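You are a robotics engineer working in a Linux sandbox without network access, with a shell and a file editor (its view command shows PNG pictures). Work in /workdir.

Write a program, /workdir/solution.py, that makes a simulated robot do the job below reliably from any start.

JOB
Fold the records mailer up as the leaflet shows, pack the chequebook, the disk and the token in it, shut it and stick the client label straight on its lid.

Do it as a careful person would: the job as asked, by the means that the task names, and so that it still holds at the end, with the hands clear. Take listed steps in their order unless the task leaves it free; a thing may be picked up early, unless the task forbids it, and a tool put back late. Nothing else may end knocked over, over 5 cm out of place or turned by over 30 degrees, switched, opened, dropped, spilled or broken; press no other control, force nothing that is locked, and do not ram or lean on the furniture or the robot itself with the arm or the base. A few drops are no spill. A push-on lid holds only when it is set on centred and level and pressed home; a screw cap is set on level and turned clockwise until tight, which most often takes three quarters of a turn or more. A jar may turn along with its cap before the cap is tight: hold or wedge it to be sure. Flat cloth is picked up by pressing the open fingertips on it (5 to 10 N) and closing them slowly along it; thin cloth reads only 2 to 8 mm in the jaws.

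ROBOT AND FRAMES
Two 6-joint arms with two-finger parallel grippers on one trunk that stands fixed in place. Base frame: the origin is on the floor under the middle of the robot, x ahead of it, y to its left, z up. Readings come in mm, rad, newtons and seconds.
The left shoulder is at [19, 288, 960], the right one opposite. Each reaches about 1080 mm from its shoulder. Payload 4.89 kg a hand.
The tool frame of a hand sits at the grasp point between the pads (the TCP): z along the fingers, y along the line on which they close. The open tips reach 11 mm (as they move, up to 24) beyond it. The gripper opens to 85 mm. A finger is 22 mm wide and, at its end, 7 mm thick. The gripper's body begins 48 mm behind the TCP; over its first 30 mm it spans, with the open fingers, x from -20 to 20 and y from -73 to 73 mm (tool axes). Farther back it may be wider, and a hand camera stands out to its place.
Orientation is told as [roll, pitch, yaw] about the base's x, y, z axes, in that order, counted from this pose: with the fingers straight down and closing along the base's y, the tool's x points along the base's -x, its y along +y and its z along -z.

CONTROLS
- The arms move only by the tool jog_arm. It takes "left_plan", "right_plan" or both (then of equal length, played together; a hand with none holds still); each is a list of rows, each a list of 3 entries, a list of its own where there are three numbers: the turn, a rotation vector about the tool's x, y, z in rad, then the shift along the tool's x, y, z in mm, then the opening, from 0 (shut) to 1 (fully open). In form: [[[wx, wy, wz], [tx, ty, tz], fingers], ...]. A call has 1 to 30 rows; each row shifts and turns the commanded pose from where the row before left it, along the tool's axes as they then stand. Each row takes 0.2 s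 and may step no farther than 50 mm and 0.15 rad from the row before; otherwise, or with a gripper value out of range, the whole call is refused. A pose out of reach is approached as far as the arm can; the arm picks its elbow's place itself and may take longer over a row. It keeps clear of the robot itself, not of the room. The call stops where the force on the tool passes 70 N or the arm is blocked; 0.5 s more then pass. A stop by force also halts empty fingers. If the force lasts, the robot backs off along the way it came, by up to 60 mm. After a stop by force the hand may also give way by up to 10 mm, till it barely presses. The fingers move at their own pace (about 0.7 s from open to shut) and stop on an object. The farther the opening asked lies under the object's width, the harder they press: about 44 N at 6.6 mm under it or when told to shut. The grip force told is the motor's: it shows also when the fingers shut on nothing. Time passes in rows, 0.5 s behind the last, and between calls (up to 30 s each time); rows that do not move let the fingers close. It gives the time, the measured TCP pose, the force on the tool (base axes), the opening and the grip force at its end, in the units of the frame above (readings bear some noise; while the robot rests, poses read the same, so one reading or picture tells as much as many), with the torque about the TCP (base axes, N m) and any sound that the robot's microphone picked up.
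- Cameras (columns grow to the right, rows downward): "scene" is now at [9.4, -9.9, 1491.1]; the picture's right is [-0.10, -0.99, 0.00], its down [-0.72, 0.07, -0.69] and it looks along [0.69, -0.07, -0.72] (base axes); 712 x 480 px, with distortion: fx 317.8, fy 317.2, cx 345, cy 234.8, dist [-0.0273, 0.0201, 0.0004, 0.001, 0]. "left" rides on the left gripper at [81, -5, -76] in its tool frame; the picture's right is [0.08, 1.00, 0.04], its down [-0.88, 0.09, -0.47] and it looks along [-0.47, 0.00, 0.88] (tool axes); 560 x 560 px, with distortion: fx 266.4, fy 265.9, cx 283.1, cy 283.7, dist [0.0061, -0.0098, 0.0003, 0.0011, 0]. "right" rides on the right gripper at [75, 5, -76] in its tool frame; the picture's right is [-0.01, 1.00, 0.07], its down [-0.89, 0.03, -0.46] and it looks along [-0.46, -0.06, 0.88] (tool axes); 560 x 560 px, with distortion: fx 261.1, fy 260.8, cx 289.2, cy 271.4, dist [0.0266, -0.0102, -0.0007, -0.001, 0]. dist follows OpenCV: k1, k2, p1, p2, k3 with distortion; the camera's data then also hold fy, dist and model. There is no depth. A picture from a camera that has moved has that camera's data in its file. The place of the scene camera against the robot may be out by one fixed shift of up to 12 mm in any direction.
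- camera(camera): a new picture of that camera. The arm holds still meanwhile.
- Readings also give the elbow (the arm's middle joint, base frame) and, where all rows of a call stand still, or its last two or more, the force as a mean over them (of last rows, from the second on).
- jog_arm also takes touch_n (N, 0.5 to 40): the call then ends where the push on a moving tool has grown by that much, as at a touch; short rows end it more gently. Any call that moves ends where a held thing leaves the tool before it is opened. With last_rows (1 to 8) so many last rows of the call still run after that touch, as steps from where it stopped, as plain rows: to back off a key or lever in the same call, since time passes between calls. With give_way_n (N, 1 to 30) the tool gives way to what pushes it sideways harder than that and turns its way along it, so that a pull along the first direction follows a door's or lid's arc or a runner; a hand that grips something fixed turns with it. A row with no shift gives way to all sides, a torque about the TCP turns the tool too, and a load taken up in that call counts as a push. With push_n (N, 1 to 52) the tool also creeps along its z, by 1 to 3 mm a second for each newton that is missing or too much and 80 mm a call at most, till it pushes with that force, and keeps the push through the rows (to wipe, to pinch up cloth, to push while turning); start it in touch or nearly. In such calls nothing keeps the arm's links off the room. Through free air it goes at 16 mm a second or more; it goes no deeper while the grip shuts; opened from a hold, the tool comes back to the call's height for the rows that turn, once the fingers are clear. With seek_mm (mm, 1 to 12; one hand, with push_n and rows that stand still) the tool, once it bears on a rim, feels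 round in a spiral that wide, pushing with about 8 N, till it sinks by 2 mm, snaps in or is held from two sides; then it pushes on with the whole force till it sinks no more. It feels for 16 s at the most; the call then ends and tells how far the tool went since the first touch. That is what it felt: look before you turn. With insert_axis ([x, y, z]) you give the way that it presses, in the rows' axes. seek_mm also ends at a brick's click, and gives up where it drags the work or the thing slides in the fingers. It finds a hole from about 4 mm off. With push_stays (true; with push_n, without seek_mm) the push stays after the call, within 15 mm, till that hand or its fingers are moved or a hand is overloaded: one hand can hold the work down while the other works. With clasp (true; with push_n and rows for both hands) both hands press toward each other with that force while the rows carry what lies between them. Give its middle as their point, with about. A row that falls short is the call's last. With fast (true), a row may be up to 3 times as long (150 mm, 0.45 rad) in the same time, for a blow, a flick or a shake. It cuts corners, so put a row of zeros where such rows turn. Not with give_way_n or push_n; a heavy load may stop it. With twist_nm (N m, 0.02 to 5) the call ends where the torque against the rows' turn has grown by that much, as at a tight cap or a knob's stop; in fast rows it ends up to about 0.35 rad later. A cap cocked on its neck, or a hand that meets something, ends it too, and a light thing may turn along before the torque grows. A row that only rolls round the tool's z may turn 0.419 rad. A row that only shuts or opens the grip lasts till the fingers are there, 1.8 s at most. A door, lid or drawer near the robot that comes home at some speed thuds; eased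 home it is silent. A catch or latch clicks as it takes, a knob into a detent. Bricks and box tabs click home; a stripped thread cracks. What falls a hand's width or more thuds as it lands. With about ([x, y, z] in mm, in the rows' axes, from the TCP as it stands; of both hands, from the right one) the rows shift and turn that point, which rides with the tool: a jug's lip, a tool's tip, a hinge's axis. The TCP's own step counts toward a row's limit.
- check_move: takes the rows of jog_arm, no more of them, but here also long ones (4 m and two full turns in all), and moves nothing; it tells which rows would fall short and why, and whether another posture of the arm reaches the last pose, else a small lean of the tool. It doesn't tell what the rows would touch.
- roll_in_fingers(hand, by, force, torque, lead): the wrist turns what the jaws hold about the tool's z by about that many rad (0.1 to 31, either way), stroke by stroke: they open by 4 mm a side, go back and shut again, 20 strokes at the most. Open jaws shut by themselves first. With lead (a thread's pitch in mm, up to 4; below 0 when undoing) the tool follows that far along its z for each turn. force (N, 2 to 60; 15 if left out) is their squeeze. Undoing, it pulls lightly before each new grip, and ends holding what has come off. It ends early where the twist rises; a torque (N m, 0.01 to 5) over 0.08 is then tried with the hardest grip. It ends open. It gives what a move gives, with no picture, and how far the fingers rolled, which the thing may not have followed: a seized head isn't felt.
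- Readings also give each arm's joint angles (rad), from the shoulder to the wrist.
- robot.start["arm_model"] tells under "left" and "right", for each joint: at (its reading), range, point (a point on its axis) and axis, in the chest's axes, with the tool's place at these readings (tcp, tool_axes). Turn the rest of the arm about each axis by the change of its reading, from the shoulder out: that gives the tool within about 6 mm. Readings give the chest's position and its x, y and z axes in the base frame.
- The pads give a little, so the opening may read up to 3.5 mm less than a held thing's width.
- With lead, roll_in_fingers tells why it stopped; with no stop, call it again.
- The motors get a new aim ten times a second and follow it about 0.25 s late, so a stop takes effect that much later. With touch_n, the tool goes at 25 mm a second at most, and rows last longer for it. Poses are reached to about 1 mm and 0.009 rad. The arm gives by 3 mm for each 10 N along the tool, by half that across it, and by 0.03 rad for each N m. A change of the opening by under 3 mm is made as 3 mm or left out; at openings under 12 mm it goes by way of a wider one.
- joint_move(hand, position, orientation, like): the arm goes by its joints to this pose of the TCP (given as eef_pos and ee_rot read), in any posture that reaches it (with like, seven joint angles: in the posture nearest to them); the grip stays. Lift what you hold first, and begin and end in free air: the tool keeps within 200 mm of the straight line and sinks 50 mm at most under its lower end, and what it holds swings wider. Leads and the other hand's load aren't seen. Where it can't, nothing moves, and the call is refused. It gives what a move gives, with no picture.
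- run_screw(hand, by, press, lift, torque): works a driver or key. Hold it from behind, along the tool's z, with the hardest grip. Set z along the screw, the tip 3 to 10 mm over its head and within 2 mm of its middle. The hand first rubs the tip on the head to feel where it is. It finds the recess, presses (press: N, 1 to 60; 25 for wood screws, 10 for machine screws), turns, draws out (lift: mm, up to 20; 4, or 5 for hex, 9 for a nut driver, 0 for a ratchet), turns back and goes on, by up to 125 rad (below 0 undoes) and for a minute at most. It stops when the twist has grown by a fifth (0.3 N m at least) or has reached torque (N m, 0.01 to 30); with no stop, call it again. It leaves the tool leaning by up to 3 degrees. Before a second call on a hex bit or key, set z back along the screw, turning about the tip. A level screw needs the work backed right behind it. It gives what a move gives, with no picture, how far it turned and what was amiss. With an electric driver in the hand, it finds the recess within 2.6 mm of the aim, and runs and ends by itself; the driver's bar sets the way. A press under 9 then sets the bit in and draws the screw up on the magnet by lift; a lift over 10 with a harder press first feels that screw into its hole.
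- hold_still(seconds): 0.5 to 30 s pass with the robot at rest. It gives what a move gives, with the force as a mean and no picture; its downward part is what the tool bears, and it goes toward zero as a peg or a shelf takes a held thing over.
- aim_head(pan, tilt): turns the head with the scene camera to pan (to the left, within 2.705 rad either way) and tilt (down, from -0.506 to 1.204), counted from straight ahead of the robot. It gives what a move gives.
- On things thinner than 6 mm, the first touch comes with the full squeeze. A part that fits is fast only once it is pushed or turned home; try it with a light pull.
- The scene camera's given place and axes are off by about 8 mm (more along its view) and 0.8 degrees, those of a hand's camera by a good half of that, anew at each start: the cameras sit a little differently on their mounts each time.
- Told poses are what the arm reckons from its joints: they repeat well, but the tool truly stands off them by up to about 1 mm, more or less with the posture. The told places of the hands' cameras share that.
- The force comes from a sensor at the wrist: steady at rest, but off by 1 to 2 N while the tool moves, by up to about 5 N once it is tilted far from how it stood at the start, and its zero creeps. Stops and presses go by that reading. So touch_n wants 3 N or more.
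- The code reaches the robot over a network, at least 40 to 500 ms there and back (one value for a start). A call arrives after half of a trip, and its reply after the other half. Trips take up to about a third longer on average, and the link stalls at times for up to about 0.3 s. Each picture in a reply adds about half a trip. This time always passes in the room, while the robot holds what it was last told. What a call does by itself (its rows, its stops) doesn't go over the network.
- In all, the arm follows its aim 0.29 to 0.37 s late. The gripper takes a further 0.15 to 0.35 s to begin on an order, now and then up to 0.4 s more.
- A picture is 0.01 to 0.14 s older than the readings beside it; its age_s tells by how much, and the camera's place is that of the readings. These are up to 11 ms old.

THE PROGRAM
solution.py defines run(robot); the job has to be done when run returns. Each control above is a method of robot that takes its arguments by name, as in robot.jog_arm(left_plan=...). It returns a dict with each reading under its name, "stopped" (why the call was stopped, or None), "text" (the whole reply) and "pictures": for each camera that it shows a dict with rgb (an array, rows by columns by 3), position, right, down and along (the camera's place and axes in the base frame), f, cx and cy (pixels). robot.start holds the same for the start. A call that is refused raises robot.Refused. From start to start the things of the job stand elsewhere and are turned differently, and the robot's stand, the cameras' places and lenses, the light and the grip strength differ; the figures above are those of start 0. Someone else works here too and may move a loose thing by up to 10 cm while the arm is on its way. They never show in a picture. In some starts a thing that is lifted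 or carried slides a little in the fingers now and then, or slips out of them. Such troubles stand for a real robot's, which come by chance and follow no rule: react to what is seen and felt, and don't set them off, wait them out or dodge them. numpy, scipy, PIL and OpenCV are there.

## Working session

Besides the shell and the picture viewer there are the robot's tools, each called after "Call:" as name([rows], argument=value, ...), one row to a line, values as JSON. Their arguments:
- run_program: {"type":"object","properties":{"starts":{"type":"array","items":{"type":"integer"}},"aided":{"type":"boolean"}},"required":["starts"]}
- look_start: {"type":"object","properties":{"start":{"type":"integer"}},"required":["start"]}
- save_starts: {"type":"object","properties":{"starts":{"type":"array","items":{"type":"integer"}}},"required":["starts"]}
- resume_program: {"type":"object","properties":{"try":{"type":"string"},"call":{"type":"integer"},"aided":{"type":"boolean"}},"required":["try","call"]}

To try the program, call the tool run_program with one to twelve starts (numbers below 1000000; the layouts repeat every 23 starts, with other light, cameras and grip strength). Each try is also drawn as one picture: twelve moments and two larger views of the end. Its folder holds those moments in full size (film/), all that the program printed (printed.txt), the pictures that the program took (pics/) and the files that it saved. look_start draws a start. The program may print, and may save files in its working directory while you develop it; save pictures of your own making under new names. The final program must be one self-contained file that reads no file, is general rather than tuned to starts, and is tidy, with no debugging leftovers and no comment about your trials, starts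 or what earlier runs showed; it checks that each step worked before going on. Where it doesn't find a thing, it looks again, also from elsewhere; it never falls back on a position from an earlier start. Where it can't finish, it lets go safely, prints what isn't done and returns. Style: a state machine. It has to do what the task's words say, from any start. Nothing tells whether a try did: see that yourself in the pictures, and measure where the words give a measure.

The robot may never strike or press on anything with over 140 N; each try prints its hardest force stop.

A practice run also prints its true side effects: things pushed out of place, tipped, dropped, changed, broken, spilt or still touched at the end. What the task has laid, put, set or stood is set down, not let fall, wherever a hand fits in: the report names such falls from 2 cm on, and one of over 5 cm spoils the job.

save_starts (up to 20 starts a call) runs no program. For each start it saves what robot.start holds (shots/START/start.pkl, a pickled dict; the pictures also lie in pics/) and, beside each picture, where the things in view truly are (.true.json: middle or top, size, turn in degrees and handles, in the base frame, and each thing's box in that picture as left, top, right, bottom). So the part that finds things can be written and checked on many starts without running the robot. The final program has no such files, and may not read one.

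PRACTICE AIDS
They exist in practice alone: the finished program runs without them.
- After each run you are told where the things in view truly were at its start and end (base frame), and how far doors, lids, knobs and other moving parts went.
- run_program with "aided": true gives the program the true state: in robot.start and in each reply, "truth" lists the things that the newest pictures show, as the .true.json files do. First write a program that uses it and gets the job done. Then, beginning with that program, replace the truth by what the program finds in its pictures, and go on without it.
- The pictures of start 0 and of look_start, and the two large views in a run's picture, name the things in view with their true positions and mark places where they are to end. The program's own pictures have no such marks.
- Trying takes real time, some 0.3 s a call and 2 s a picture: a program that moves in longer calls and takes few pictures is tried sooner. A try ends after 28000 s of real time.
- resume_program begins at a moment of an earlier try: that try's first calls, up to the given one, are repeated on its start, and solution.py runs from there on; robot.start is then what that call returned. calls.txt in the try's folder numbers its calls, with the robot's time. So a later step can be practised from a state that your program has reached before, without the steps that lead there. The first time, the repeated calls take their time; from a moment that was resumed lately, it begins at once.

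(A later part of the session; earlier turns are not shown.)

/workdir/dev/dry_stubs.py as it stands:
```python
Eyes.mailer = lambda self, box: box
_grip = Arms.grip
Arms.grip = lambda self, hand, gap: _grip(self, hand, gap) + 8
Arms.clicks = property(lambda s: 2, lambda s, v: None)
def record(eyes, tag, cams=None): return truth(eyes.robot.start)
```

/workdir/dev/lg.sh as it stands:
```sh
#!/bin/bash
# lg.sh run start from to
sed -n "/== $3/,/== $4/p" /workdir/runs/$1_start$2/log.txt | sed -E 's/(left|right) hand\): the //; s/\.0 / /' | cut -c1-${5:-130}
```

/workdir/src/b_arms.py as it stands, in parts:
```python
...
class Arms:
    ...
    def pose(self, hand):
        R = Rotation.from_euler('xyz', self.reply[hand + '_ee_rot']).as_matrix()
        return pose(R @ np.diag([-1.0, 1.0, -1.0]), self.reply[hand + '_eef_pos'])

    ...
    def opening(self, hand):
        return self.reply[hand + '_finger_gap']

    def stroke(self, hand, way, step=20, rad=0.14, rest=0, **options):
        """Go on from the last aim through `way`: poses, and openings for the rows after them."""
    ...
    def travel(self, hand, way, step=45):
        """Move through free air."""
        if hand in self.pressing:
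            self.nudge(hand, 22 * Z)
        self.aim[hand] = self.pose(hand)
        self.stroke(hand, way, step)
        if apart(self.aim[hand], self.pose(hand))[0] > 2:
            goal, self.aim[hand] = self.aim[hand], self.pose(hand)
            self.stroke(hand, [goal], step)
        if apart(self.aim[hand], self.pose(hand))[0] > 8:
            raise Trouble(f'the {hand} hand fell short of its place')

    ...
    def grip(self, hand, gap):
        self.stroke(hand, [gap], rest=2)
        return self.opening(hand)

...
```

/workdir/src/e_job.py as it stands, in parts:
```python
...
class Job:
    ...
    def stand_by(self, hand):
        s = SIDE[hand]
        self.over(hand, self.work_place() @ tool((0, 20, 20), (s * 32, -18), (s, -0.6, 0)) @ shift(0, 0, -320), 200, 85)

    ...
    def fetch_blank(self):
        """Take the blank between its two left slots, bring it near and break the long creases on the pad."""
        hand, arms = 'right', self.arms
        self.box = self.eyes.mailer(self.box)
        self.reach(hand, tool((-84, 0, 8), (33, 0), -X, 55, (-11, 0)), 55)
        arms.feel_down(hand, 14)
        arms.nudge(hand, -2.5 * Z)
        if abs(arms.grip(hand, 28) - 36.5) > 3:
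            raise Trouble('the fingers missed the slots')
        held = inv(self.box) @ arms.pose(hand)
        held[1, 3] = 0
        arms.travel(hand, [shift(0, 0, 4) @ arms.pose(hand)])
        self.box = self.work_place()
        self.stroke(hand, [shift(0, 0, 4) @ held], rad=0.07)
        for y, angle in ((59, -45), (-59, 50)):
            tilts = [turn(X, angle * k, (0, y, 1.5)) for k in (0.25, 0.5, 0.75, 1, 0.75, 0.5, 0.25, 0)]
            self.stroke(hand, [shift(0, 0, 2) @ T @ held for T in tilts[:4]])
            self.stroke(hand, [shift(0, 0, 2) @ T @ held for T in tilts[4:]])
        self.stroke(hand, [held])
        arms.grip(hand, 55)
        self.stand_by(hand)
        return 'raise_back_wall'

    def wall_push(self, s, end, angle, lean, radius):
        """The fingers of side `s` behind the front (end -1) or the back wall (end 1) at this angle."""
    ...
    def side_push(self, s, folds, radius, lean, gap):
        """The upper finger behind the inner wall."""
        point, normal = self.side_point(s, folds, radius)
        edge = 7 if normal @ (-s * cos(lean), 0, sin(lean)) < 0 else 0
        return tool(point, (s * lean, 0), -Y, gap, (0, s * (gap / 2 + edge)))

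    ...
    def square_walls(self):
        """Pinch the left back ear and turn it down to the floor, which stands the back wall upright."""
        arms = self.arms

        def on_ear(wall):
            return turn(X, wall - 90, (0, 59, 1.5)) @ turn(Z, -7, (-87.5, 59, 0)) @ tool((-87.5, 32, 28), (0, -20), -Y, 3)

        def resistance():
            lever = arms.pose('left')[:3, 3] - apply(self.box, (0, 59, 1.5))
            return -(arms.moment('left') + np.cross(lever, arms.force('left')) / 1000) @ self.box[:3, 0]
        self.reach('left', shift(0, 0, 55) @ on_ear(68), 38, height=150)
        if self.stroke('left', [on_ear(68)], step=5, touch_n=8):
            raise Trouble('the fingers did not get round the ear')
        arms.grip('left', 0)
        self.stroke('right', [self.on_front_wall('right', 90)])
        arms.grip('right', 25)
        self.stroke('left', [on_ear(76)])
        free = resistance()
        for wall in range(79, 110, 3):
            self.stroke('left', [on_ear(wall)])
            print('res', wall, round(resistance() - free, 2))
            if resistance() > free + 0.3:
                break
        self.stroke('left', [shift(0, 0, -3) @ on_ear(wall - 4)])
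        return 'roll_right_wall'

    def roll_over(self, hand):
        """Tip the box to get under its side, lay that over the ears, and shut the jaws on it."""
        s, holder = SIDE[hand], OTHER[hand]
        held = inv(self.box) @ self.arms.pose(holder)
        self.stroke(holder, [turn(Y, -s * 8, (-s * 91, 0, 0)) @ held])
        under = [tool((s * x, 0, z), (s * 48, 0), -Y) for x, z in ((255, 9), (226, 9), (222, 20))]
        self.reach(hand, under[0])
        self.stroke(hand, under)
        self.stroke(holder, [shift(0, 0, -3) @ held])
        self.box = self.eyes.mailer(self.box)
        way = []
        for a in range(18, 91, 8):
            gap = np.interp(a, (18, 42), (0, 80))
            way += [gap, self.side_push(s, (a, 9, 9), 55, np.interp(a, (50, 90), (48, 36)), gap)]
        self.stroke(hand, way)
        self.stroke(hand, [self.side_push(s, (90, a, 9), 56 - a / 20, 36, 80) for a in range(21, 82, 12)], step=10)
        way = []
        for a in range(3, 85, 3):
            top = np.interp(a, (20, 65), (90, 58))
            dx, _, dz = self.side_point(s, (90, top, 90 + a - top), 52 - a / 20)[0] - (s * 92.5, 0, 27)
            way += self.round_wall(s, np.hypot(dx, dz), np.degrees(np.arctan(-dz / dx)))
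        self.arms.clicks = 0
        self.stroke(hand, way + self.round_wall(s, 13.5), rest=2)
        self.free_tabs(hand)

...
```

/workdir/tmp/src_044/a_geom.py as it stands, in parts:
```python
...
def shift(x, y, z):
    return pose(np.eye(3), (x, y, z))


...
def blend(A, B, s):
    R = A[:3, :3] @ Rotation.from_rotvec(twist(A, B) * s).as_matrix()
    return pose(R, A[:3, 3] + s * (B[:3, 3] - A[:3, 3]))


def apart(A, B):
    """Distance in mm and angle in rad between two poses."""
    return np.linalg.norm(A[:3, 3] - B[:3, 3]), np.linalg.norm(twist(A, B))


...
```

Call:
run_program(starts=[1,2,3,5,10,22], aided=true)

```text
start 1: the program ran to its end; ended at 315 s after 204 calls; force stops 0; side effects: records right front ear is still touched; records right back ear is still touched; records front is still touched; picture: runs/047_start1/film.png
truly, at the start (base frame, mm): records mailer middle [809.0, -531.0, 746.0], turned -46.0 degrees; chequebook middle [828.0, -116.0, 752.0], turned -53.0 degrees; records mailer inside top [811.0, -528.0, 747.0], turned -46.0 degrees; disk middle [632.0, -71.0, 751.0], turned -55.0 degrees; token middle [723.0, -212.0, 752.0], turned 56.0 degrees; client label middle [1049.0, -563.0, 815.0], turned -48.0 degrees; records mailer left front ear middle [663.0, -513.0, 746.0], turned to -0.0 degrees (shut 90.0, open 0.0); records mailer left inner wall middle [669.0, -386.0, 746.0], turned to -0.0 degrees (shut 90.0, open 0.0); records mailer left wall top middle [695.0, -413.0, 746.0], turned to -0.0 degrees (shut 90.0, open 0.0); records mailer left outer wall middle [721.0, -440.0, 746.0], turned to -0.0 degrees (shut 90.0, open 0.0)
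truly, at the end (base frame, mm): records mailer middle [668.0, -246.0, 746.0], turned -92.0 degrees; chequebook middle [459.0, -31.0, 748.0], turned -3.0 degrees; disk middle [382.0, -134.0, 748.0], turned -3.0 degrees; token middle [422.0, -220.0, 748.0], turned -3.0 degrees; client label middle [1049.0, -563.0, 815.0], turned -48.0 degrees; records mailer right front ear middle [625.0, -333.0, 783.0], turned to 87.1 degrees (shut 90.0, open 0.0); records mailer right back ear middle [707.0, -337.0, 784.0], turned to 85.0 degrees (shut 90.0, open 0.0); records mailer right outer wall middle [663.0, -371.0, 746.0], turned to 0.1 degrees (shut 90.0, open 0.0); records mailer front wall middle [602.0, -243.0, 779.0], turned to 79.0 degrees (shut 90.0, open 0.0); records mailer right wall top middle [662.0, -409.0, 747.0], turned to 18.0 degrees (shut 90.0, open 0.0); records mailer back wall middle [735.0, -248.0, 779.0], turned to 75.3 degrees (shut 90.0, open 0.0); records mailer right inner wall middle [661.0, -444.0, 758.0], turned to -1.2 degrees (shut 90.0, open 0.0); records mailer right lid wing middle [769.0, -354.0, 862.0], turned to 0.7 degrees (shut 90.0, open 0.0); records mailer lid middle [773.0, -249.0, 862.0], turned to -15.5 degrees (shut 90.0, open 0.0); records mailer left front ear middle [631.0, -153.0, 783.0], turned to 81.5 degrees (shut 90.0, open 0.0); records mailer left back ear middle [714.0, -153.0, 784.0], turned to 75.1 degrees (shut 90.0, open 0.0)
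truly, parts that move: records mailer left front ear turns from 90 (shut) to 0 (open) degrees: -0 at the start, -77.3 to 159.4 on the way, 81.5 at the end; records mailer left inner wall turns from 90 (shut) to 0 (open) degrees: -0 at the start, -0 to -0 on the way, 0 at the end; records mailer left wall top turns from 90 (shut) to 0 (open) degrees: -0 at the start, -0 to 0.1 on the way, 0.1 at the end; records mailer left outer wall turns from 90 (shut) to 0 (open) degrees: -0 at the start, -0 to 7.4 on the way, 0.6 at the end; records mailer left back ear turns from 90 (shut) to 0 (open) degrees: 0 at the start, -69.1 to 145.7 on the way, 75.1 at the end; records mailer front wall turns from 90 (shut) to 0 (open) degrees: 0 at the start, 0 to 161.4 on the way, 79 at the end; records mailer back wall turns from 90 (shut) to 0 (open) degrees: -0 at the start, -0.6 to 159.8 on the way, 75.3 at the end; records mailer left lid wing turns from 90 (shut) to 0 (open) degrees: 0 at the start, 0 to 0.2 on the way, 0.2 at the end
== lock_right_wall call 181 t=279
TROUBLE the tabs of the right wall have not clicked home

start 2: the program ran to its end; ended at 362 s after 205 calls; force stops 0; side effects: records right front ear is still touched; records right back ear is still touched; records front is still touched; picture: runs/047_start2/film.png
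truly, at the start (base frame, mm): records mailer middle [800.0, -291.0, 740.0], turned -44.0 degrees; chequebook middle [730.0, -24.0, 746.0], turned 120.0 degrees; records mailer inside top [802.0, -288.0, 741.0], turned -44.0 degrees; disk middle [613.0, -78.0, 746.0], turned -136.0 degrees; token middle [705.0, 85.0, 746.0], turned 134.0 degrees; client label middle [1079.0, -345.0, 809.0], turned -40.0 degrees; records mailer left front ear middle [654.0, -277.0, 740.0], turned to -0.0 degrees (shut 90.0, open 0.0); records mailer front wall middle [734.0, -357.0, 740.0], turned to 0.0 degrees (shut 90.0, open 0.0); records mailer left inner wall middle [656.0, -151.0, 740.0], turned to -0.0 degrees (shut 90.0, open 0.0); records mailer left wall top middle [683.0, -177.0, 740.0], turned to -0.0 degrees (shut 90.0, open 0.0); records mailer left outer wall middle [710.0, -203.0, 740.0], turned to 0.0 degrees (shut 90.0, open 0.0); records mailer right front ear middle [817.0, -436.0, 740.0], turned to -0.0 degrees (shut 90.0, open 0.0); records mailer left lid wing middle [854.0, -84.0, 740.0], turned to 0.0 degrees (shut 90.0, open 0.0); records mailer left back ear middle [782.0, -145.0, 740.0], turned to 0.0 degrees (shut 90.0, open 0.0)
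truly, at the end (base frame, mm): records mailer middle [658.0, -83.0, 740.0], turned -84.0 degrees; chequebook middle [420.0, 101.0, 742.0], turned 5.0 degrees; records mailer inside top [662.0, -83.0, 741.0], turned -84.0 degrees; disk middle [359.0, -13.0, 742.0], turned -175.0 degrees; token middle [407.0, -91.0, 742.0], turned -176.0 degrees; client label middle [1079.0, -345.0, 809.0], turned -40.0 degrees; records mailer right front ear middle [628.0, -175.0, 777.0], turned to 88.8 degrees (shut 90.0, open 0.0); records mailer right back ear middle [711.0, -167.0, 780.0], turned to 86.4 degrees (shut 90.0, open 0.0); records mailer right outer wall middle [671.0, -208.0, 741.0], turned to 2.4 degrees (shut 90.0, open 0.0); records mailer front wall middle [593.0, -90.0, 774.0], turned to 79.9 degrees (shut 90.0, open 0.0); records mailer right wall top middle [675.0, -245.0, 744.0], turned to 14.2 degrees (shut 90.0, open 0.0); records mailer back wall middle [727.0, -76.0, 773.0], turned to 72.5 degrees (shut 90.0, open 0.0); records mailer right inner wall middle [679.0, -281.0, 754.0], turned to -1.3 degrees (shut 90.0, open 0.0); records mailer lid middle [767.0, -71.0, 854.0], turned to -14.9 degrees (shut 90.0, open 0.0); records mailer left front ear middle [609.0, 2.0, 777.0], turned to 84.7 degrees (shut 90.0, open 0.0); records mailer left back ear middle [692.0, 15.0, 779.0], turned to 76.0 degrees (shut 90.0, open 0.0)
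truly, parts that move: records mailer left front ear turns from 90 (shut) to 0 (open) degrees: -0 at the start, -75.4 to 157.7 on the way, 84.7 at the end; records mailer front wall turns from 90 (shut) to 0 (open) degrees: 0 at the start, 0 to 161.3 on the way, 79.9 at the end; records mailer left inner wall turns from 90 (shut) to 0 (open) degrees: -0 at the start, -0 to -0 on the way, -0 at the end; records mailer left wall top turns from 90 (shut) to 0 (open) degrees: -0 at the start, -0 to -0 on the way, 0 at the end; records mailer left outer wall turns from 90 (shut) to 0 (open) degrees: 0 at the start, 0 to 7 on the way, 0.6 at the end; records mailer right front ear turns from 90 (shut) to 0 (open) degrees: -0 at the start, -75.4 to 159.9 on the way, 88.8 at the end; records mailer left lid wing turns from 90 (shut) to 0 (open) degrees: 0 at the start, 0 to 0.6 on the way, 0.6 at the end; records mailer left back ear turns from 90 (shut) to 0 (open) degrees: 0 at the start, -47.9 to 146.1 on the way, 76 at the end
== lock_right_wall call 182 t=321
TROUBLE the tabs of the right wall have not clicked home

start 3: the program ran to its end; ended at 301 s after 201 calls; force stops 0; side effects: none; picture: runs/047_start3/film.png
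truly, at the start (base frame, mm): records mailer middle [806.0, -287.0, 750.0], turned -48.0 degrees; chequebook middle [573.0, -12.0, 756.0], turned -35.0 degrees; records mailer inside top [809.0, -285.0, 751.0], turned -48.0 degrees; disk middle [827.0, 7.0, 757.0], turned -19.0 degrees; token middle [719.0, 108.0, 756.0], turned -41.0 degrees; client label middle [1079.0, -349.0, 819.0], turned -42.0 degrees; records mailer left front ear middle [661.0, -264.0, 750.0], turned to -0.0 degrees (shut 90.0, open 0.0); records mailer front wall middle [736.0, -349.0, 750.0], turned to 0.0 degrees (shut 90.0, open 0.0); records mailer left inner wall middle [672.0, -137.0, 750.0], turned to -0.0 degrees (shut 90.0, open 0.0); records mailer right front ear middle [812.0, -434.0, 750.0], turned to -0.0 degrees (shut 90.0, open 0.0); records mailer left wall top middle [697.0, -165.0, 750.0], turned to -0.0 degrees (shut 90.0, open 0.0); records mailer left outer wall middle [722.0, -194.0, 750.0], turned to 0.0 degrees (shut 90.0, open 0.0); records mailer left back ear middle [799.0, -141.0, 750.0], turned to 0.0 degrees (shut 90.0, open 0.0); records mailer left lid wing middle [874.0, -85.0, 750.0], turned to 0.0 degrees (shut 90.0, open 0.0); records mailer right outer wall middle [889.0, -381.0, 750.0], turned to 0.0 degrees (shut 90.0, open 0.0)
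truly, at the end (base frame, mm): records mailer middle [586.0, -101.0, 751.0], turned -102.0 degrees; chequebook middle [427.0, 118.0, 752.0], turned -6.0 degrees; disk middle [371.0, 11.0, 753.0], turned 3.0 degrees; token middle [415.0, -73.0, 752.0], turned 1.0 degrees; client label middle [1079.0, -349.0, 819.0], turned -42.0 degrees; records mailer right outer wall middle [560.0, -224.0, 751.0], turned to -0.9 degrees (shut 90.0, open 0.0); records mailer right front ear middle [472.0, -194.0, 751.0], turned to 0.1 degrees (shut 90.0, open 0.0); records mailer right back ear middle [642.0, -225.0, 781.0], turned to -30.7 degrees (shut 90.0, open 0.0); records mailer right wall top middle [553.0, -261.0, 750.0], turned to -0.0 degrees (shut 90.0, open 0.0); records mailer front wall middle [495.0, -82.0, 750.0], turned to 0.2 degrees (shut 90.0, open 0.0); records mailer back wall middle [652.0, -115.0, 785.0], turned to 74.4 degrees (shut 90.0, open 0.0); records mailer right inner wall middle [545.0, -297.0, 750.0], turned to 0.0 degrees (shut 90.0, open 0.0); records mailer lid middle [690.0, -122.0, 867.0], turned to -16.6 degrees (shut 90.0, open 0.0); records mailer left front ear middle [519.0, 29.0, 750.0], turned to 0.8 degrees (shut 90.0, open 0.0); records mailer left outer wall middle [611.0, 22.0, 750.0], turned to -0.0 degrees (shut 90.0, open 0.0); records mailer left back ear middle [685.0, -8.0, 780.0], turned to -25.3 degrees (shut 90.0, open 0.0)
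truly, parts that move: records mailer left front ear turns from 90 (shut) to 0 (open) degrees: -0 at the start, -0 to 1.1 on the way, 0.8 at the end; records mailer front wall turns from 90 (shut) to 0 (open) degrees: 0 at the start, 0 to 0.2 on the way, 0.2 at the end; records mailer left inner wall turns from 90 (shut) to 0 (open) degrees: -0 at the start, -0 to 0.1 on the way, 0.1 at the end; records mailer right front ear turns from 90 (shut) to 0 (open) degrees: -0 at the start, -0.1 to 0.1 on the way, 0.1 at the end; records mailer left wall top turns from 90 (shut) to 0 (open) degrees: -0 at the start, -0 to 0.1 on the way, 0.1 at the end; records mailer left outer wall turns from 90 (shut) to 0 (open) degrees: 0 at the start, 0 to 0.1 on the way, -0 at the end; records mailer left back ear turns from 90 (shut) to 0 (open) degrees: 0 at the start, -76.5 to 0.1 on the way, -25.3 at the end; records mailer left lid wing turns from 90 (shut) to 0 (open) degrees: 0 at the start, -1.5 to 1.2 on the way, -1.5 at the end
== lock_right_wall call 187 t=276
TROUBLE stopped in row 4 (left hand): the arm was blocked (forearm on something outside); the commanded pose is now the measured one

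start 5: the program ran to its end; ended at 324 s after 210 calls; force stops 0; side effects: records right front ear is still touched; records right back ear is still touched; records front is still touched; picture: runs/047_start5/film.png
truly, at the start (base frame, mm): records mailer middle [746.0, -462.0, 731.0], turned -50.0 degrees; chequebook middle [686.0, -57.0, 737.0], turned -5.0 degrees; records mailer inside top [749.0, -460.0, 732.0], turned -50.0 degrees; disk middle [545.0, -119.0, 736.0], turned 176.0 degrees; token middle [785.0, -151.0, 737.0], turned 27.0 degrees; client label middle [1008.0, -566.0, 800.0], turned -50.0 degrees; records mailer left front ear middle [602.0, -434.0, 731.0], turned to -0.0 degrees (shut 90.0, open 0.0); records mailer left inner wall middle [617.0, -309.0, 731.0], turned to -0.0 degrees (shut 90.0, open 0.0); records mailer left wall top middle [641.0, -337.0, 731.0], turned to -0.0 degrees (shut 90.0, open 0.0); records mailer left outer wall middle [665.0, -366.0, 731.0], turned to -0.0 degrees (shut 90.0, open 0.0); records mailer front wall middle [675.0, -522.0, 731.0], turned to 0.0 degrees (shut 90.0, open 0.0); records mailer left back ear middle [743.0, -316.0, 731.0], turned to 0.0 degrees (shut 90.0, open 0.0); records mailer left lid wing middle [820.0, -262.0, 731.0], turned to 0.0 degrees (shut 90.0, open 0.0); records mailer right front ear middle [749.0, -609.0, 731.0], turned to -0.0 degrees (shut 90.0, open 0.0)
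truly, at the end (base frame, mm): records mailer middle [635.0, -235.0, 731.0], turned -94.0 degrees; chequebook middle [436.0, -14.0, 733.0], turned -5.0 degrees; records mailer inside top [639.0, -235.0, 732.0], turned -94.0 degrees; disk middle [356.0, -115.0, 733.0], turned 176.0 degrees; token middle [392.0, -201.0, 733.0], turned -5.0 degrees; client label middle [1008.0, -566.0, 800.0], turned -50.0 degrees; records mailer right front ear middle [589.0, -320.0, 768.0], turned to 87.7 degrees (shut 90.0, open 0.0); records mailer right back ear middle [670.0, -327.0, 770.0], turned to 85.8 degrees (shut 90.0, open 0.0); records mailer right outer wall middle [625.0, -360.0, 731.0], turned to 0.0 degrees (shut 90.0, open 0.0); records mailer front wall middle [570.0, -230.0, 765.0], turned to 79.9 degrees (shut 90.0, open 0.0); records mailer right wall top middle [622.0, -397.0, 732.0], turned to 16.7 degrees (shut 90.0, open 0.0); records mailer back wall middle [703.0, -240.0, 764.0], turned to 74.7 degrees (shut 90.0, open 0.0); records mailer right inner wall middle [620.0, -433.0, 742.0], turned to -1.3 degrees (shut 90.0, open 0.0); records mailer lid middle [741.0, -243.0, 847.0], turned to -15.4 degrees (shut 90.0, open 0.0); records mailer left front ear middle [603.0, -140.0, 768.0], turned to 81.2 degrees (shut 90.0, open 0.0); records mailer left back ear middle [685.0, -145.0, 770.0], turned to 76.4 degrees (shut 90.0, open 0.0)
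truly, parts that move: records mailer left front ear turns from 90 (shut) to 0 (open) degrees: -0 at the start, -74.9 to 157.9 on the way, 81.2 at the end; records mailer left inner wall turns from 90 (shut) to 0 (open) degrees: -0 at the start, -0 to -0 on the way, -0 at the end; records mailer left wall top turns from 90 (shut) to 0 (open) degrees: -0 at the start, -0 to -0 on the way, 0 at the end; records mailer left outer wall turns from 90 (shut) to 0 (open) degrees: -0 at the start, -0 to 7.2 on the way, 0.6 at the end; records mailer front wall turns from 90 (shut) to 0 (open) degrees: 0 at the start, 0 to 161 on the way, 79.9 at the end; records mailer left back ear turns from 90 (shut) to 0 (open) degrees: 0 at the start, -61 to 147.9 on the way, 76.4 at the end; records mailer left lid wing turns from 90 (shut) to 0 (open) degrees: 0 at the start, 0 to 0.5 on the way, 0.4 at the end; records mailer right front ear turns from 90 (shut) to 0 (open) degrees: -0 at the start, -74.9 to 160.4 on the way, 87.7 at the end
== lock_right_wall call 187 t=287
TROUBLE the tabs of the right wall have not clicked home

start 10: the program ran to its end; ended at 325 s after 206 calls; force stops 0; side effects: records right front ear is still touched; records front is still touched; picture: runs/047_start10/film.png
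truly, at the start (base frame, mm): records mailer middle [807.0, -385.0, 736.0], turned -31.0 degrees; chequebook middle [756.0, -114.0, 742.0], turned -125.0 degrees; records mailer inside top [809.0, -381.0, 737.0], turned -31.0 degrees; disk middle [540.0, -222.0, 742.0], turned -28.0 degrees; token middle [696.0, -9.0, 742.0], turned -120.0 degrees; client label middle [1083.0, -437.0, 805.0], turned -41.0 degrees; records mailer left lid wing middle [813.0, -172.0, 736.0], turned to 0.0 degrees (shut 90.0, open 0.0); records mailer left front ear middle [662.0, -405.0, 736.0], turned to -0.0 degrees (shut 90.0, open 0.0); records mailer front wall middle [758.0, -464.0, 736.0], turned to 0.0 degrees (shut 90.0, open 0.0); records mailer left back ear middle [757.0, -247.0, 736.0], turned to 0.0 degrees (shut 90.0, open 0.0); records mailer left inner wall middle [635.0, -281.0, 736.0], turned to -0.0 degrees (shut 90.0, open 0.0)
truly, at the end (base frame, mm): records mailer middle [671.0, -173.0, 736.0], turned -83.0 degrees; chequebook middle [432.0, 20.0, 738.0], turned -176.0 degrees; records mailer inside top [675.0, -173.0, 737.0], turned -83.0 degrees; disk middle [370.0, -91.0, 738.0], turned 4.0 degrees; token middle [416.0, -173.0, 738.0], turned -176.0 degrees; records mailer right front ear middle [643.0, -266.0, 773.0], turned to 86.7 degrees (shut 90.0, open 0.0); records mailer right back ear middle [721.0, -260.0, 774.0], turned to 79.2 degrees (shut 90.0, open 0.0); records mailer right outer wall middle [685.0, -298.0, 736.0], turned to 0.0 degrees (shut 90.0, open 0.0); records mailer front wall middle [607.0, -180.0, 770.0], turned to 79.9 degrees (shut 90.0, open 0.0); records mailer right wall top middle [690.0, -335.0, 737.0], turned to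 17.9 degrees (shut 90.0, open 0.0); records mailer back wall middle [737.0, -166.0, 770.0], turned to 78.5 degrees (shut 90.0, open 0.0); records mailer right inner wall middle [694.0, -371.0, 748.0], turned to -1.2 degrees (shut 90.0, open 0.0); records mailer right lid wing middle [782.0, -266.0, 855.0], turned to 0.3 degrees (shut 90.0, open 0.0); records mailer lid middle [770.0, -162.0, 854.0], turned to -16.3 degrees (shut 90.0, open 0.0); records mailer left front ear middle [622.0, -87.0, 773.0], turned to 81.7 degrees (shut 90.0, open 0.0); records mailer left back ear middle [701.0, -75.0, 773.0], turned to 75.9 degrees (shut 90.0, open 0.0)
truly, parts that move: records mailer left lid wing turns from 90 (shut) to 0 (open) degrees: 0 at the start, 0 to 0.6 on the way, 0.6 at the end; records mailer left front ear turns from 90 (shut) to 0 (open) degrees: -0 at the start, -38.8 to 158.6 on the way, 81.7 at the end; records mailer front wall turns from 90 (shut) to 0 (open) degrees: 0 at the start, 0 to 161.4 on the way, 79.9 at the end; records mailer left back ear turns from 90 (shut) to 0 (open) degrees: 0 at the start, -76.4 to 146.7 on the way, 75.9 at the end; records mailer left inner wall turns from 90 (shut) to 0 (open) degrees: -0 at the start, -0 to -0 on the way, -0 at the end; records mailer left outer wall turns from 90 (shut) to 0 (open) degrees: 0 at the start, 0 to 7.6 on the way, 0.1 at the end; records mailer left wall top turns from 90 (shut) to 0 (open) degrees: -0 at the start, -0 to -0 on the way, 0 at the end; records mailer back wall turns from 90 (shut) to 0 (open) degrees: -0 at the start, -0.5 to 160.9 on the way, 78.5 at the end
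== lock_right_wall call 183 t=287
TROUBLE the tabs of the right wall have not clicked home

start 22: the program ran to its end; ended at 284 s after 207 calls; force stops 0; side effects: records right front ear is still touched; records right back ear is still touched; records front is still touched; picture: runs/047_start22/film.png
truly, at the start (base frame, mm): records mailer middle [826.0, -272.0, 735.0], turned -1.0 degrees; chequebook middle [483.0, -172.0, 741.0], turned 61.0 degrees; records mailer inside top [826.0, -268.0, 736.0], turned -1.0 degrees; disk middle [523.0, -37.0, 742.0], turned 0.0 degrees; token middle [627.0, -10.0, 741.0], turned 77.0 degrees; client label middle [1079.0, -157.0, 804.0], turned -4.0 degrees; records mailer left inner wall middle [625.0, -270.0, 735.0], turned to -0.0 degrees (shut 90.0, open 0.0); records mailer left front ear middle [711.0, -363.0, 735.0], turned to -0.0 degrees (shut 90.0, open 0.0); records mailer left wall top middle [663.0, -271.0, 735.0], turned to -0.0 degrees (shut 90.0, open 0.0); records mailer left lid wing middle [723.0, -86.0, 735.0], turned to 0.0 degrees (shut 90.0, open 0.0); records mailer left outer wall middle [701.0, -271.0, 735.0], turned to 0.0 degrees (shut 90.0, open 0.0); mailer leaflet middle [848.0, 191.0, 862.0], turned -8.0 degrees; records mailer tuck flap middle [829.0, 1.0, 735.0], turned to -0.0 degrees (shut 90.0, open 0.0); records mailer left back ear middle [713.0, -179.0, 735.0], turned to 0.0 degrees (shut 90.0, open 0.0); records mailer front wall middle [825.0, -365.0, 735.0], turned to 0.0 degrees (shut 90.0, open 0.0); records mailer lid middle [828.0, -87.0, 735.0], turned to -0.0 degrees (shut 90.0, open 0.0)
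truly, at the end (base frame, mm): records mailer middle [584.0, -194.0, 735.0], turned -63.0 degrees; chequebook middle [285.0, -184.0, 737.0], turned 41.0 degrees; records mailer inside top [587.0, -192.0, 736.0], turned -63.0 degrees; disk middle [389.0, -348.0, 738.0], turned 41.0 degrees; token middle [283.0, -70.0, 737.0], turned 41.0 degrees; client label middle [1080.0, -156.0, 804.0], turned -4.0 degrees; records mailer right front ear middle [590.0, -292.0, 772.0], turned to 84.8 degrees (shut 90.0, open 0.0); records mailer right back ear middle [663.0, -255.0, 774.0], turned to 83.6 degrees (shut 90.0, open 0.0); records mailer right outer wall middle [641.0, -306.0, 735.0], turned to 0.0 degrees (shut 90.0, open 0.0); records mailer right wall top middle [658.0, -339.0, 736.0], turned to 15.8 degrees (shut 90.0, open 0.0); records mailer front wall middle [526.0, -224.0, 768.0], turned to 79.1 degrees (shut 90.0, open 0.0); records mailer back wall middle [645.0, -163.0, 768.0], turned to 74.3 degrees (shut 90.0, open 0.0); records mailer right inner wall middle [675.0, -371.0, 745.0], turned to -1.2 degrees (shut 90.0, open 0.0); records mailer right lid wing middle [728.0, -239.0, 850.0], turned to 0.5 degrees (shut 90.0, open 0.0); records mailer lid middle [680.0, -145.0, 850.0], turned to -16.0 degrees (shut 90.0, open 0.0); records mailer left front ear middle [507.0, -131.0, 772.0], turned to 82.8 degrees (shut 90.0, open 0.0)
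truly, parts that move: records mailer left inner wall turns from 90 (shut) to 0 (open) degrees: -0 at the start, -0 to 0.5 on the way, 0.5 at the end; records mailer left front ear turns from 90 (shut) to 0 (open) degrees: -0 at the start, -77.9 to 162.2 on the way, 82.8 at the end; records mailer left wall top turns from 90 (shut) to 0 (open) degrees: -0 at the start, -0 to 0.7 on the way, 0.7 at the end; records mailer left lid wing turns from 90 (shut) to 0 (open) degrees: 0 at the start, 0 to 0.6 on the way, 0.6 at the end; records mailer left outer wall turns from 90 (shut) to 0 (open) degrees: 0 at the start, 0 to 7.5 on the way, 0.3 at the end; records mailer tuck flap turns from 90 (shut) to 0 (open) degrees: -0 at the start, -0.8 to 1.4 on the way, -0.8 at the end; records mailer left back ear turns from 90 (shut) to 0 (open) degrees: 0 at the start, -75.3 to 146.4 on the way, 75.4 at the end; records mailer front wall turns from 90 (shut) to 0 (open) degrees: 0 at the start, 0 to 161.4 on the way, 79.1 at the end
== lock_right_wall call 184 t=251
TROUBLE the tabs of the right wall have not clicked home
```

```bash
cd /workdir; dev/lg.sh 047 1 square lock_right | cut -d' ' -f2-; dev/lg.sh 047 10 roll_right lock_right | cut -d' ' -f2-;  dev/lg.sh 047 3 fetch_blank fold_right | cut -d' ' -f2-; for s in 2 5 10 22; do grep "^res" runs/047_start$s/log.txt | cut -d' ' -f2,3 | tr '\n' ';'; echo; done
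```

```text
square_walls call 152 t=233
square_wa:10 L -90,44,93 F1,1,0 g38 
square_wa:11 L -91,44,38 F0,0,-1 g38 
square_wa:13 L -90,44,36 F2,-1,-1 g3.2 LBe=83 
square_wa:14 R 35,-59,30 F-1,-1,8 g3.2 F=90 
square_wa:15 R 35,-59,30 F-1,-1,-1 g24.8 M(-1,1,0 y0 t0) F=85 
square_wa:16 L -90,39,34 F0,1,-1 g3.2 M(0,1,0 y1 t0) B=73 
square_wa:19 L -90,38,32 F0,0,0 g3.2 B=76 
79 -0.09
square_wa:19 L -90,36,32 F0,0,0 g3.2 B=79 
82 -0.09
square_wa:19 L -90,35,30 F0,0,-1 g3.2 M(1,1,0 y1 t0) B=82 
85 -0.15
square_wa:19 L -90,33,29 F1,0,0 g3.2 M(0,1,0 y1 t0) B=85 
88 0.0
square_wa:19 L -90,31,28 F-1,1,0 g3.2 B=88 
91 -0.07
square_wa:19 L -90,30,26 F1,0,0 g3.2 M(1,1,0 y1 t0) B=91 
94 -0.15
square_wa:19 L -90,29,27 F1,0,4 g3.2 M(0,1,0 y1 t1) B=92 
97 0.55
square_wa:23 L -90,31,27 F1,0,5 g3.2 M(0,1,0 y1 t0) B=90 
roll_right_wall call 169 t=255
roll_over:4 L -93,30,26 F2,1,-2 g3.2 M(-1,1,11 y1 t7) LO=7 
roll_over:6 R 255,-2,4 F-2,-2,6 g0 M(-1,1,12 y1 t7) 
roll_over:6 R 255,-0,7 F0,-1,-2 g0 
roll_over:7 R 222,-0,18 F0,-1,-1 g0 M(-1,1,12 y1 t8) 
roll_over:8 L -90,30,26 F-2,-3,4 g3.2 M(0,1,0 y1 t0) LO=1 RO=10 RT=6 RI=5 
roll_over:14 R 112,0,103 F0,-1,-1 g80.5 M(1,0,0 y0 t0) RO=0 
roll_over:15 R 64,1,50 F0,0,-1 g80.5 RBe=81 
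roll_over:22 R 86,1,24 F0,0,1 g13.7 RFe=87 RBe=87 RT=18 
roll_over:22 R 86,1,24 F0,0,0 g13.7 
lock_right_wall call 181 t=279
roll_right_wall call 171 t=263
roll_over:4 L -94,29,26 F-1,-1,1 g3.2 M(1,2,12 y2 t8) LO=8 
roll_over:6 R 254,0,4 F-2,0,2 g0 M(1,3,12 y3 t8) 
roll_over:6 R 255,1,8 F-1,1,-1 g0 
roll_over:7 R 222,-0,19 F-2,1,-1 g0 M(1,3,12 y2 t8) 
roll_over:8 L -90,30,26 F-4,-1,8 g3.2 M(3,3,2 y2 t1) LO=2 RO=4 RT=12 RI=10 
roll_over:14 R 112,1,103 F-1,1,0 g80 M(0,1,0 y1 t0) LBe=80 LO=0 RO=-1 
roll_over:15 R 64,2,49 F-1,1,0 g80 
roll_over:22 R 86,2,24 F0,0,0 g14 RFe=86 RBe=87 RT=18 
roll_over:22 R 86,2,24 F0,0,0 g14 
lock_right_wall call 183 t=287
fetch_blank call 55 t=74
fetch_bla:4 R -93,2,14 F-3,-1,0 g55.5 
fetch_bla:5 R -93,2,8 F-3,-1,0 g55.5 force on the tool changed
fetch_bla:6 R -93,2,8 F-3,0,3 g56.1 
fetch_bla:7 R -93,1,7 F-2,-2,8 g36.9 M(-1,0,0 y0 t0) 
fetch_bla:11 R -95,2,7 F-3,0,0 g36.9 M(-2,1,0 y-1 t0) 
fetch_bla:11 R -93,1,11 F-3,0,-2 g36.9 M(-1,0,3 y0 t0) 
fetch_bla:13 R -94,-0,11 F-2,-2,-2 g36.9 M(-2,-1,3 y0 t0) 
fetch_bla:16 R -93,22,50 F-3,-4,2 g36.9 M(-1,17,45 y0 t44) B=41 Lid=3 
fetch_bla:17 R -93,0,8 F-3,-2,-2 g36.9 M(-1,0,2 y0 t0) B=13 Lid=0 
fetch_bla:16 R -93,-14,41 F-2,-1,-2 g27.6 M(3,12,10 y-3 t10) B=11 held thing left the tool;
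fetch_bla:16 R -94,-25,52 F-2,-1,-2 g27.6 M(3,12,12 y-3 t11) 
fetch_bla:17 R -94,-0,9 F-3,-2,1 g27.6 M(3,11,0 y-3 t0) 
fetch_bla:18 R -94,0,9 F-2,-3,5 g27.6 
fetch_bla:19 R -92,-0,13 F-3,-2,-1 g55.5 
stand_by:2 R 169,-67,290 F-2,-1,-2 g85.2 
stand_by:2 R 171,-68,292 F-2,-1,-2 g85.2 
raise_back_wall call 77 t=108
hold_base:1 L -24,-40,15 F1,-2,2 g40 M(0,0,0 y0 t0) 
hold_base:2 L -23,-39,10 F0,-3,30 g40.9 
raise_bac:8 R 100,268,27 F-3,-3,-2 g0 
raise_bac:9 R 56,80,189 F-2,-2,0 g0 B=81 Lid=9 Tk=1 
raise_bac:12 R 30,74,69 F-1,-1,0 g0 B=85 Lid=7 
raise_bac:14 R 30,15,22 F-3,10,23 g0 B=161 Lid=-41 LBe=-76 RBe=-76 
raise_bac:15 R 170,125,38 F-3,-3,-2 g0 B=81 RBe=-38 
stand_by:2 R 171,-70,292 F-2,-1,-2 g85.2 Lid=-16 LBe=-38 
raise_front_wall call 91 t=139
hold_base:1 R 40,23,10 F-1,-1,-1 g0 
hold_base:2 R 40,24,3 F3,-10,31 g0 
hold_base:2 R 40,24,3 F-5,0,33 g0 
raise_fro:3 L -25,-40,17 F1,-2,1 g39.1 held thing left the tool; 
raise_fro:3 L -23,-39,31 F1,-1,2 g39.1 
raise_fro:3 L -30,-142,9 F1,-1,3 g0 
raise_fro:6 L -30,-9,11 F-1,-1,2 g0 
raise_fro:7 L -30,-99,45 F0,-1,3 g0 
stand_by:2 L -168,-88,293 F-1,-1,3 g85.2 
fold_right_ears call 106 t=165
79 0.01;82 0.12;85 0.13;88 0.0;91 0.01;94 -0.07;97 0.77;
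79 0.03;82 0.05;85 0.14;88 0.03;91 0.05;94 0.09;97 0.74;
79 -0.12;82 -0.01;85 -0.1;88 -0.12;91 -0.03;94 0.18;97 1.19;
79 -0.09;82 0.0;85 -0.05;88 -0.03;91 -0.09;94 -0.02;97 0.92;
```

```bash
cd /workdir; cat > tmp/edlib.py <<'E'
class F:
    def __init__(s,p): s.p='/workdir/'+p; s.s=open(s.p).read()
    def __enter__(s): return s
    def __exit__(s,e,*a):
        if e is None: open(s.p,'w').write(s.s)
    def rep(s,a,b,n=1):
        assert s.s.count(a)==n or (n==0 and a in s.s),(a,s.s.count(a)); s.s=s.s.replace(a,b)
    def cut(s,a,b,new):
        assert s.s.count(a)==1,(a,s.s.count(a))
        i=s.s.index(a); j=s.s.index(b,i+1) if b else len(s.s); s.s=s.s[:i]+new+s.s[j:]
E
cat > tmp/ed.py <<'E'
from edlib import F
with F('src/e_job.py') as f:
    f.cut("""        way = []
        for a in range(18, 91, 8):""","        self.stroke(hand, [self.side_push(s, (90, a, 9)","""        way = []
        for a, gap in [(16, 0), (24, 0)] + [(34, gap) for gap in range(0, 81, 8)] + [(a, 80) for a in range(42, 91, 8)]:
            way += [gap, self.side_push(s, (a, 9, 9), np.interp(a, (34, 90), (54, 56)), np.interp(a, (50, 90), (48, 36)), gap)]
        self.stroke(hand, way)
""")
    f.cut("        self.stroke('left', [on_ear(76)])","        self.stroke('left', [shift(0, 0, -3)","""        felt = []
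        for wall in range(73, 110, 3):
            self.stroke('left', [on_ear(wall)])
            felt.append(resistance())
            if felt[-1] > np.median(felt) + 0.35:
                break
""")
    f.rep("""        self.stroke(hand, [held])
        arms.grip(hand, 55)
        self.stand_by(hand)
        return 'raise_back_wall'""","""        self.stroke(hand, [held])
        kept = arms.opening(hand) > 33
        arms.grip(hand, 55)
        self.stand_by(hand)
        self.stand_by('left')
        return 'raise_back_wall' if kept else 'fetch_blank'""")
with F('src/b_arms.py') as f:
    f.cut("        self.stroke(hand, way, step)\n","        if apart(self.aim[hand], self.pose(hand))[0] > 2:","""        before, goal = [self.aim[hand], *(w for w in way if np.ndim(w))][-2:]
        length = apart(before, goal)[0]
        easing = [blend(goal, before, d / length) for d in (40, 18, 6) if d < length]
        self.stroke(hand, way[:-1] + easing + [goal], step)
""")
E
python3 tmp/ed.py; echo "Arms.opening = lambda s, h: s.reply[h + '_finger_gap'] + 8 * (s.reply[h + '_finger_gap'] == 28 and sys._getframe(1).f_code.co_name != 'grip')" >> dev/dry_stubs.py; X=x_rec.py python3 dev/dry.py 0 22 | grep -v "^near press_tabs\|^low"; python3 dev/mk.py x=x_rec.py
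```

```text
stretch left raise_back_wall:12 1 starts; worst 0.3@0
```

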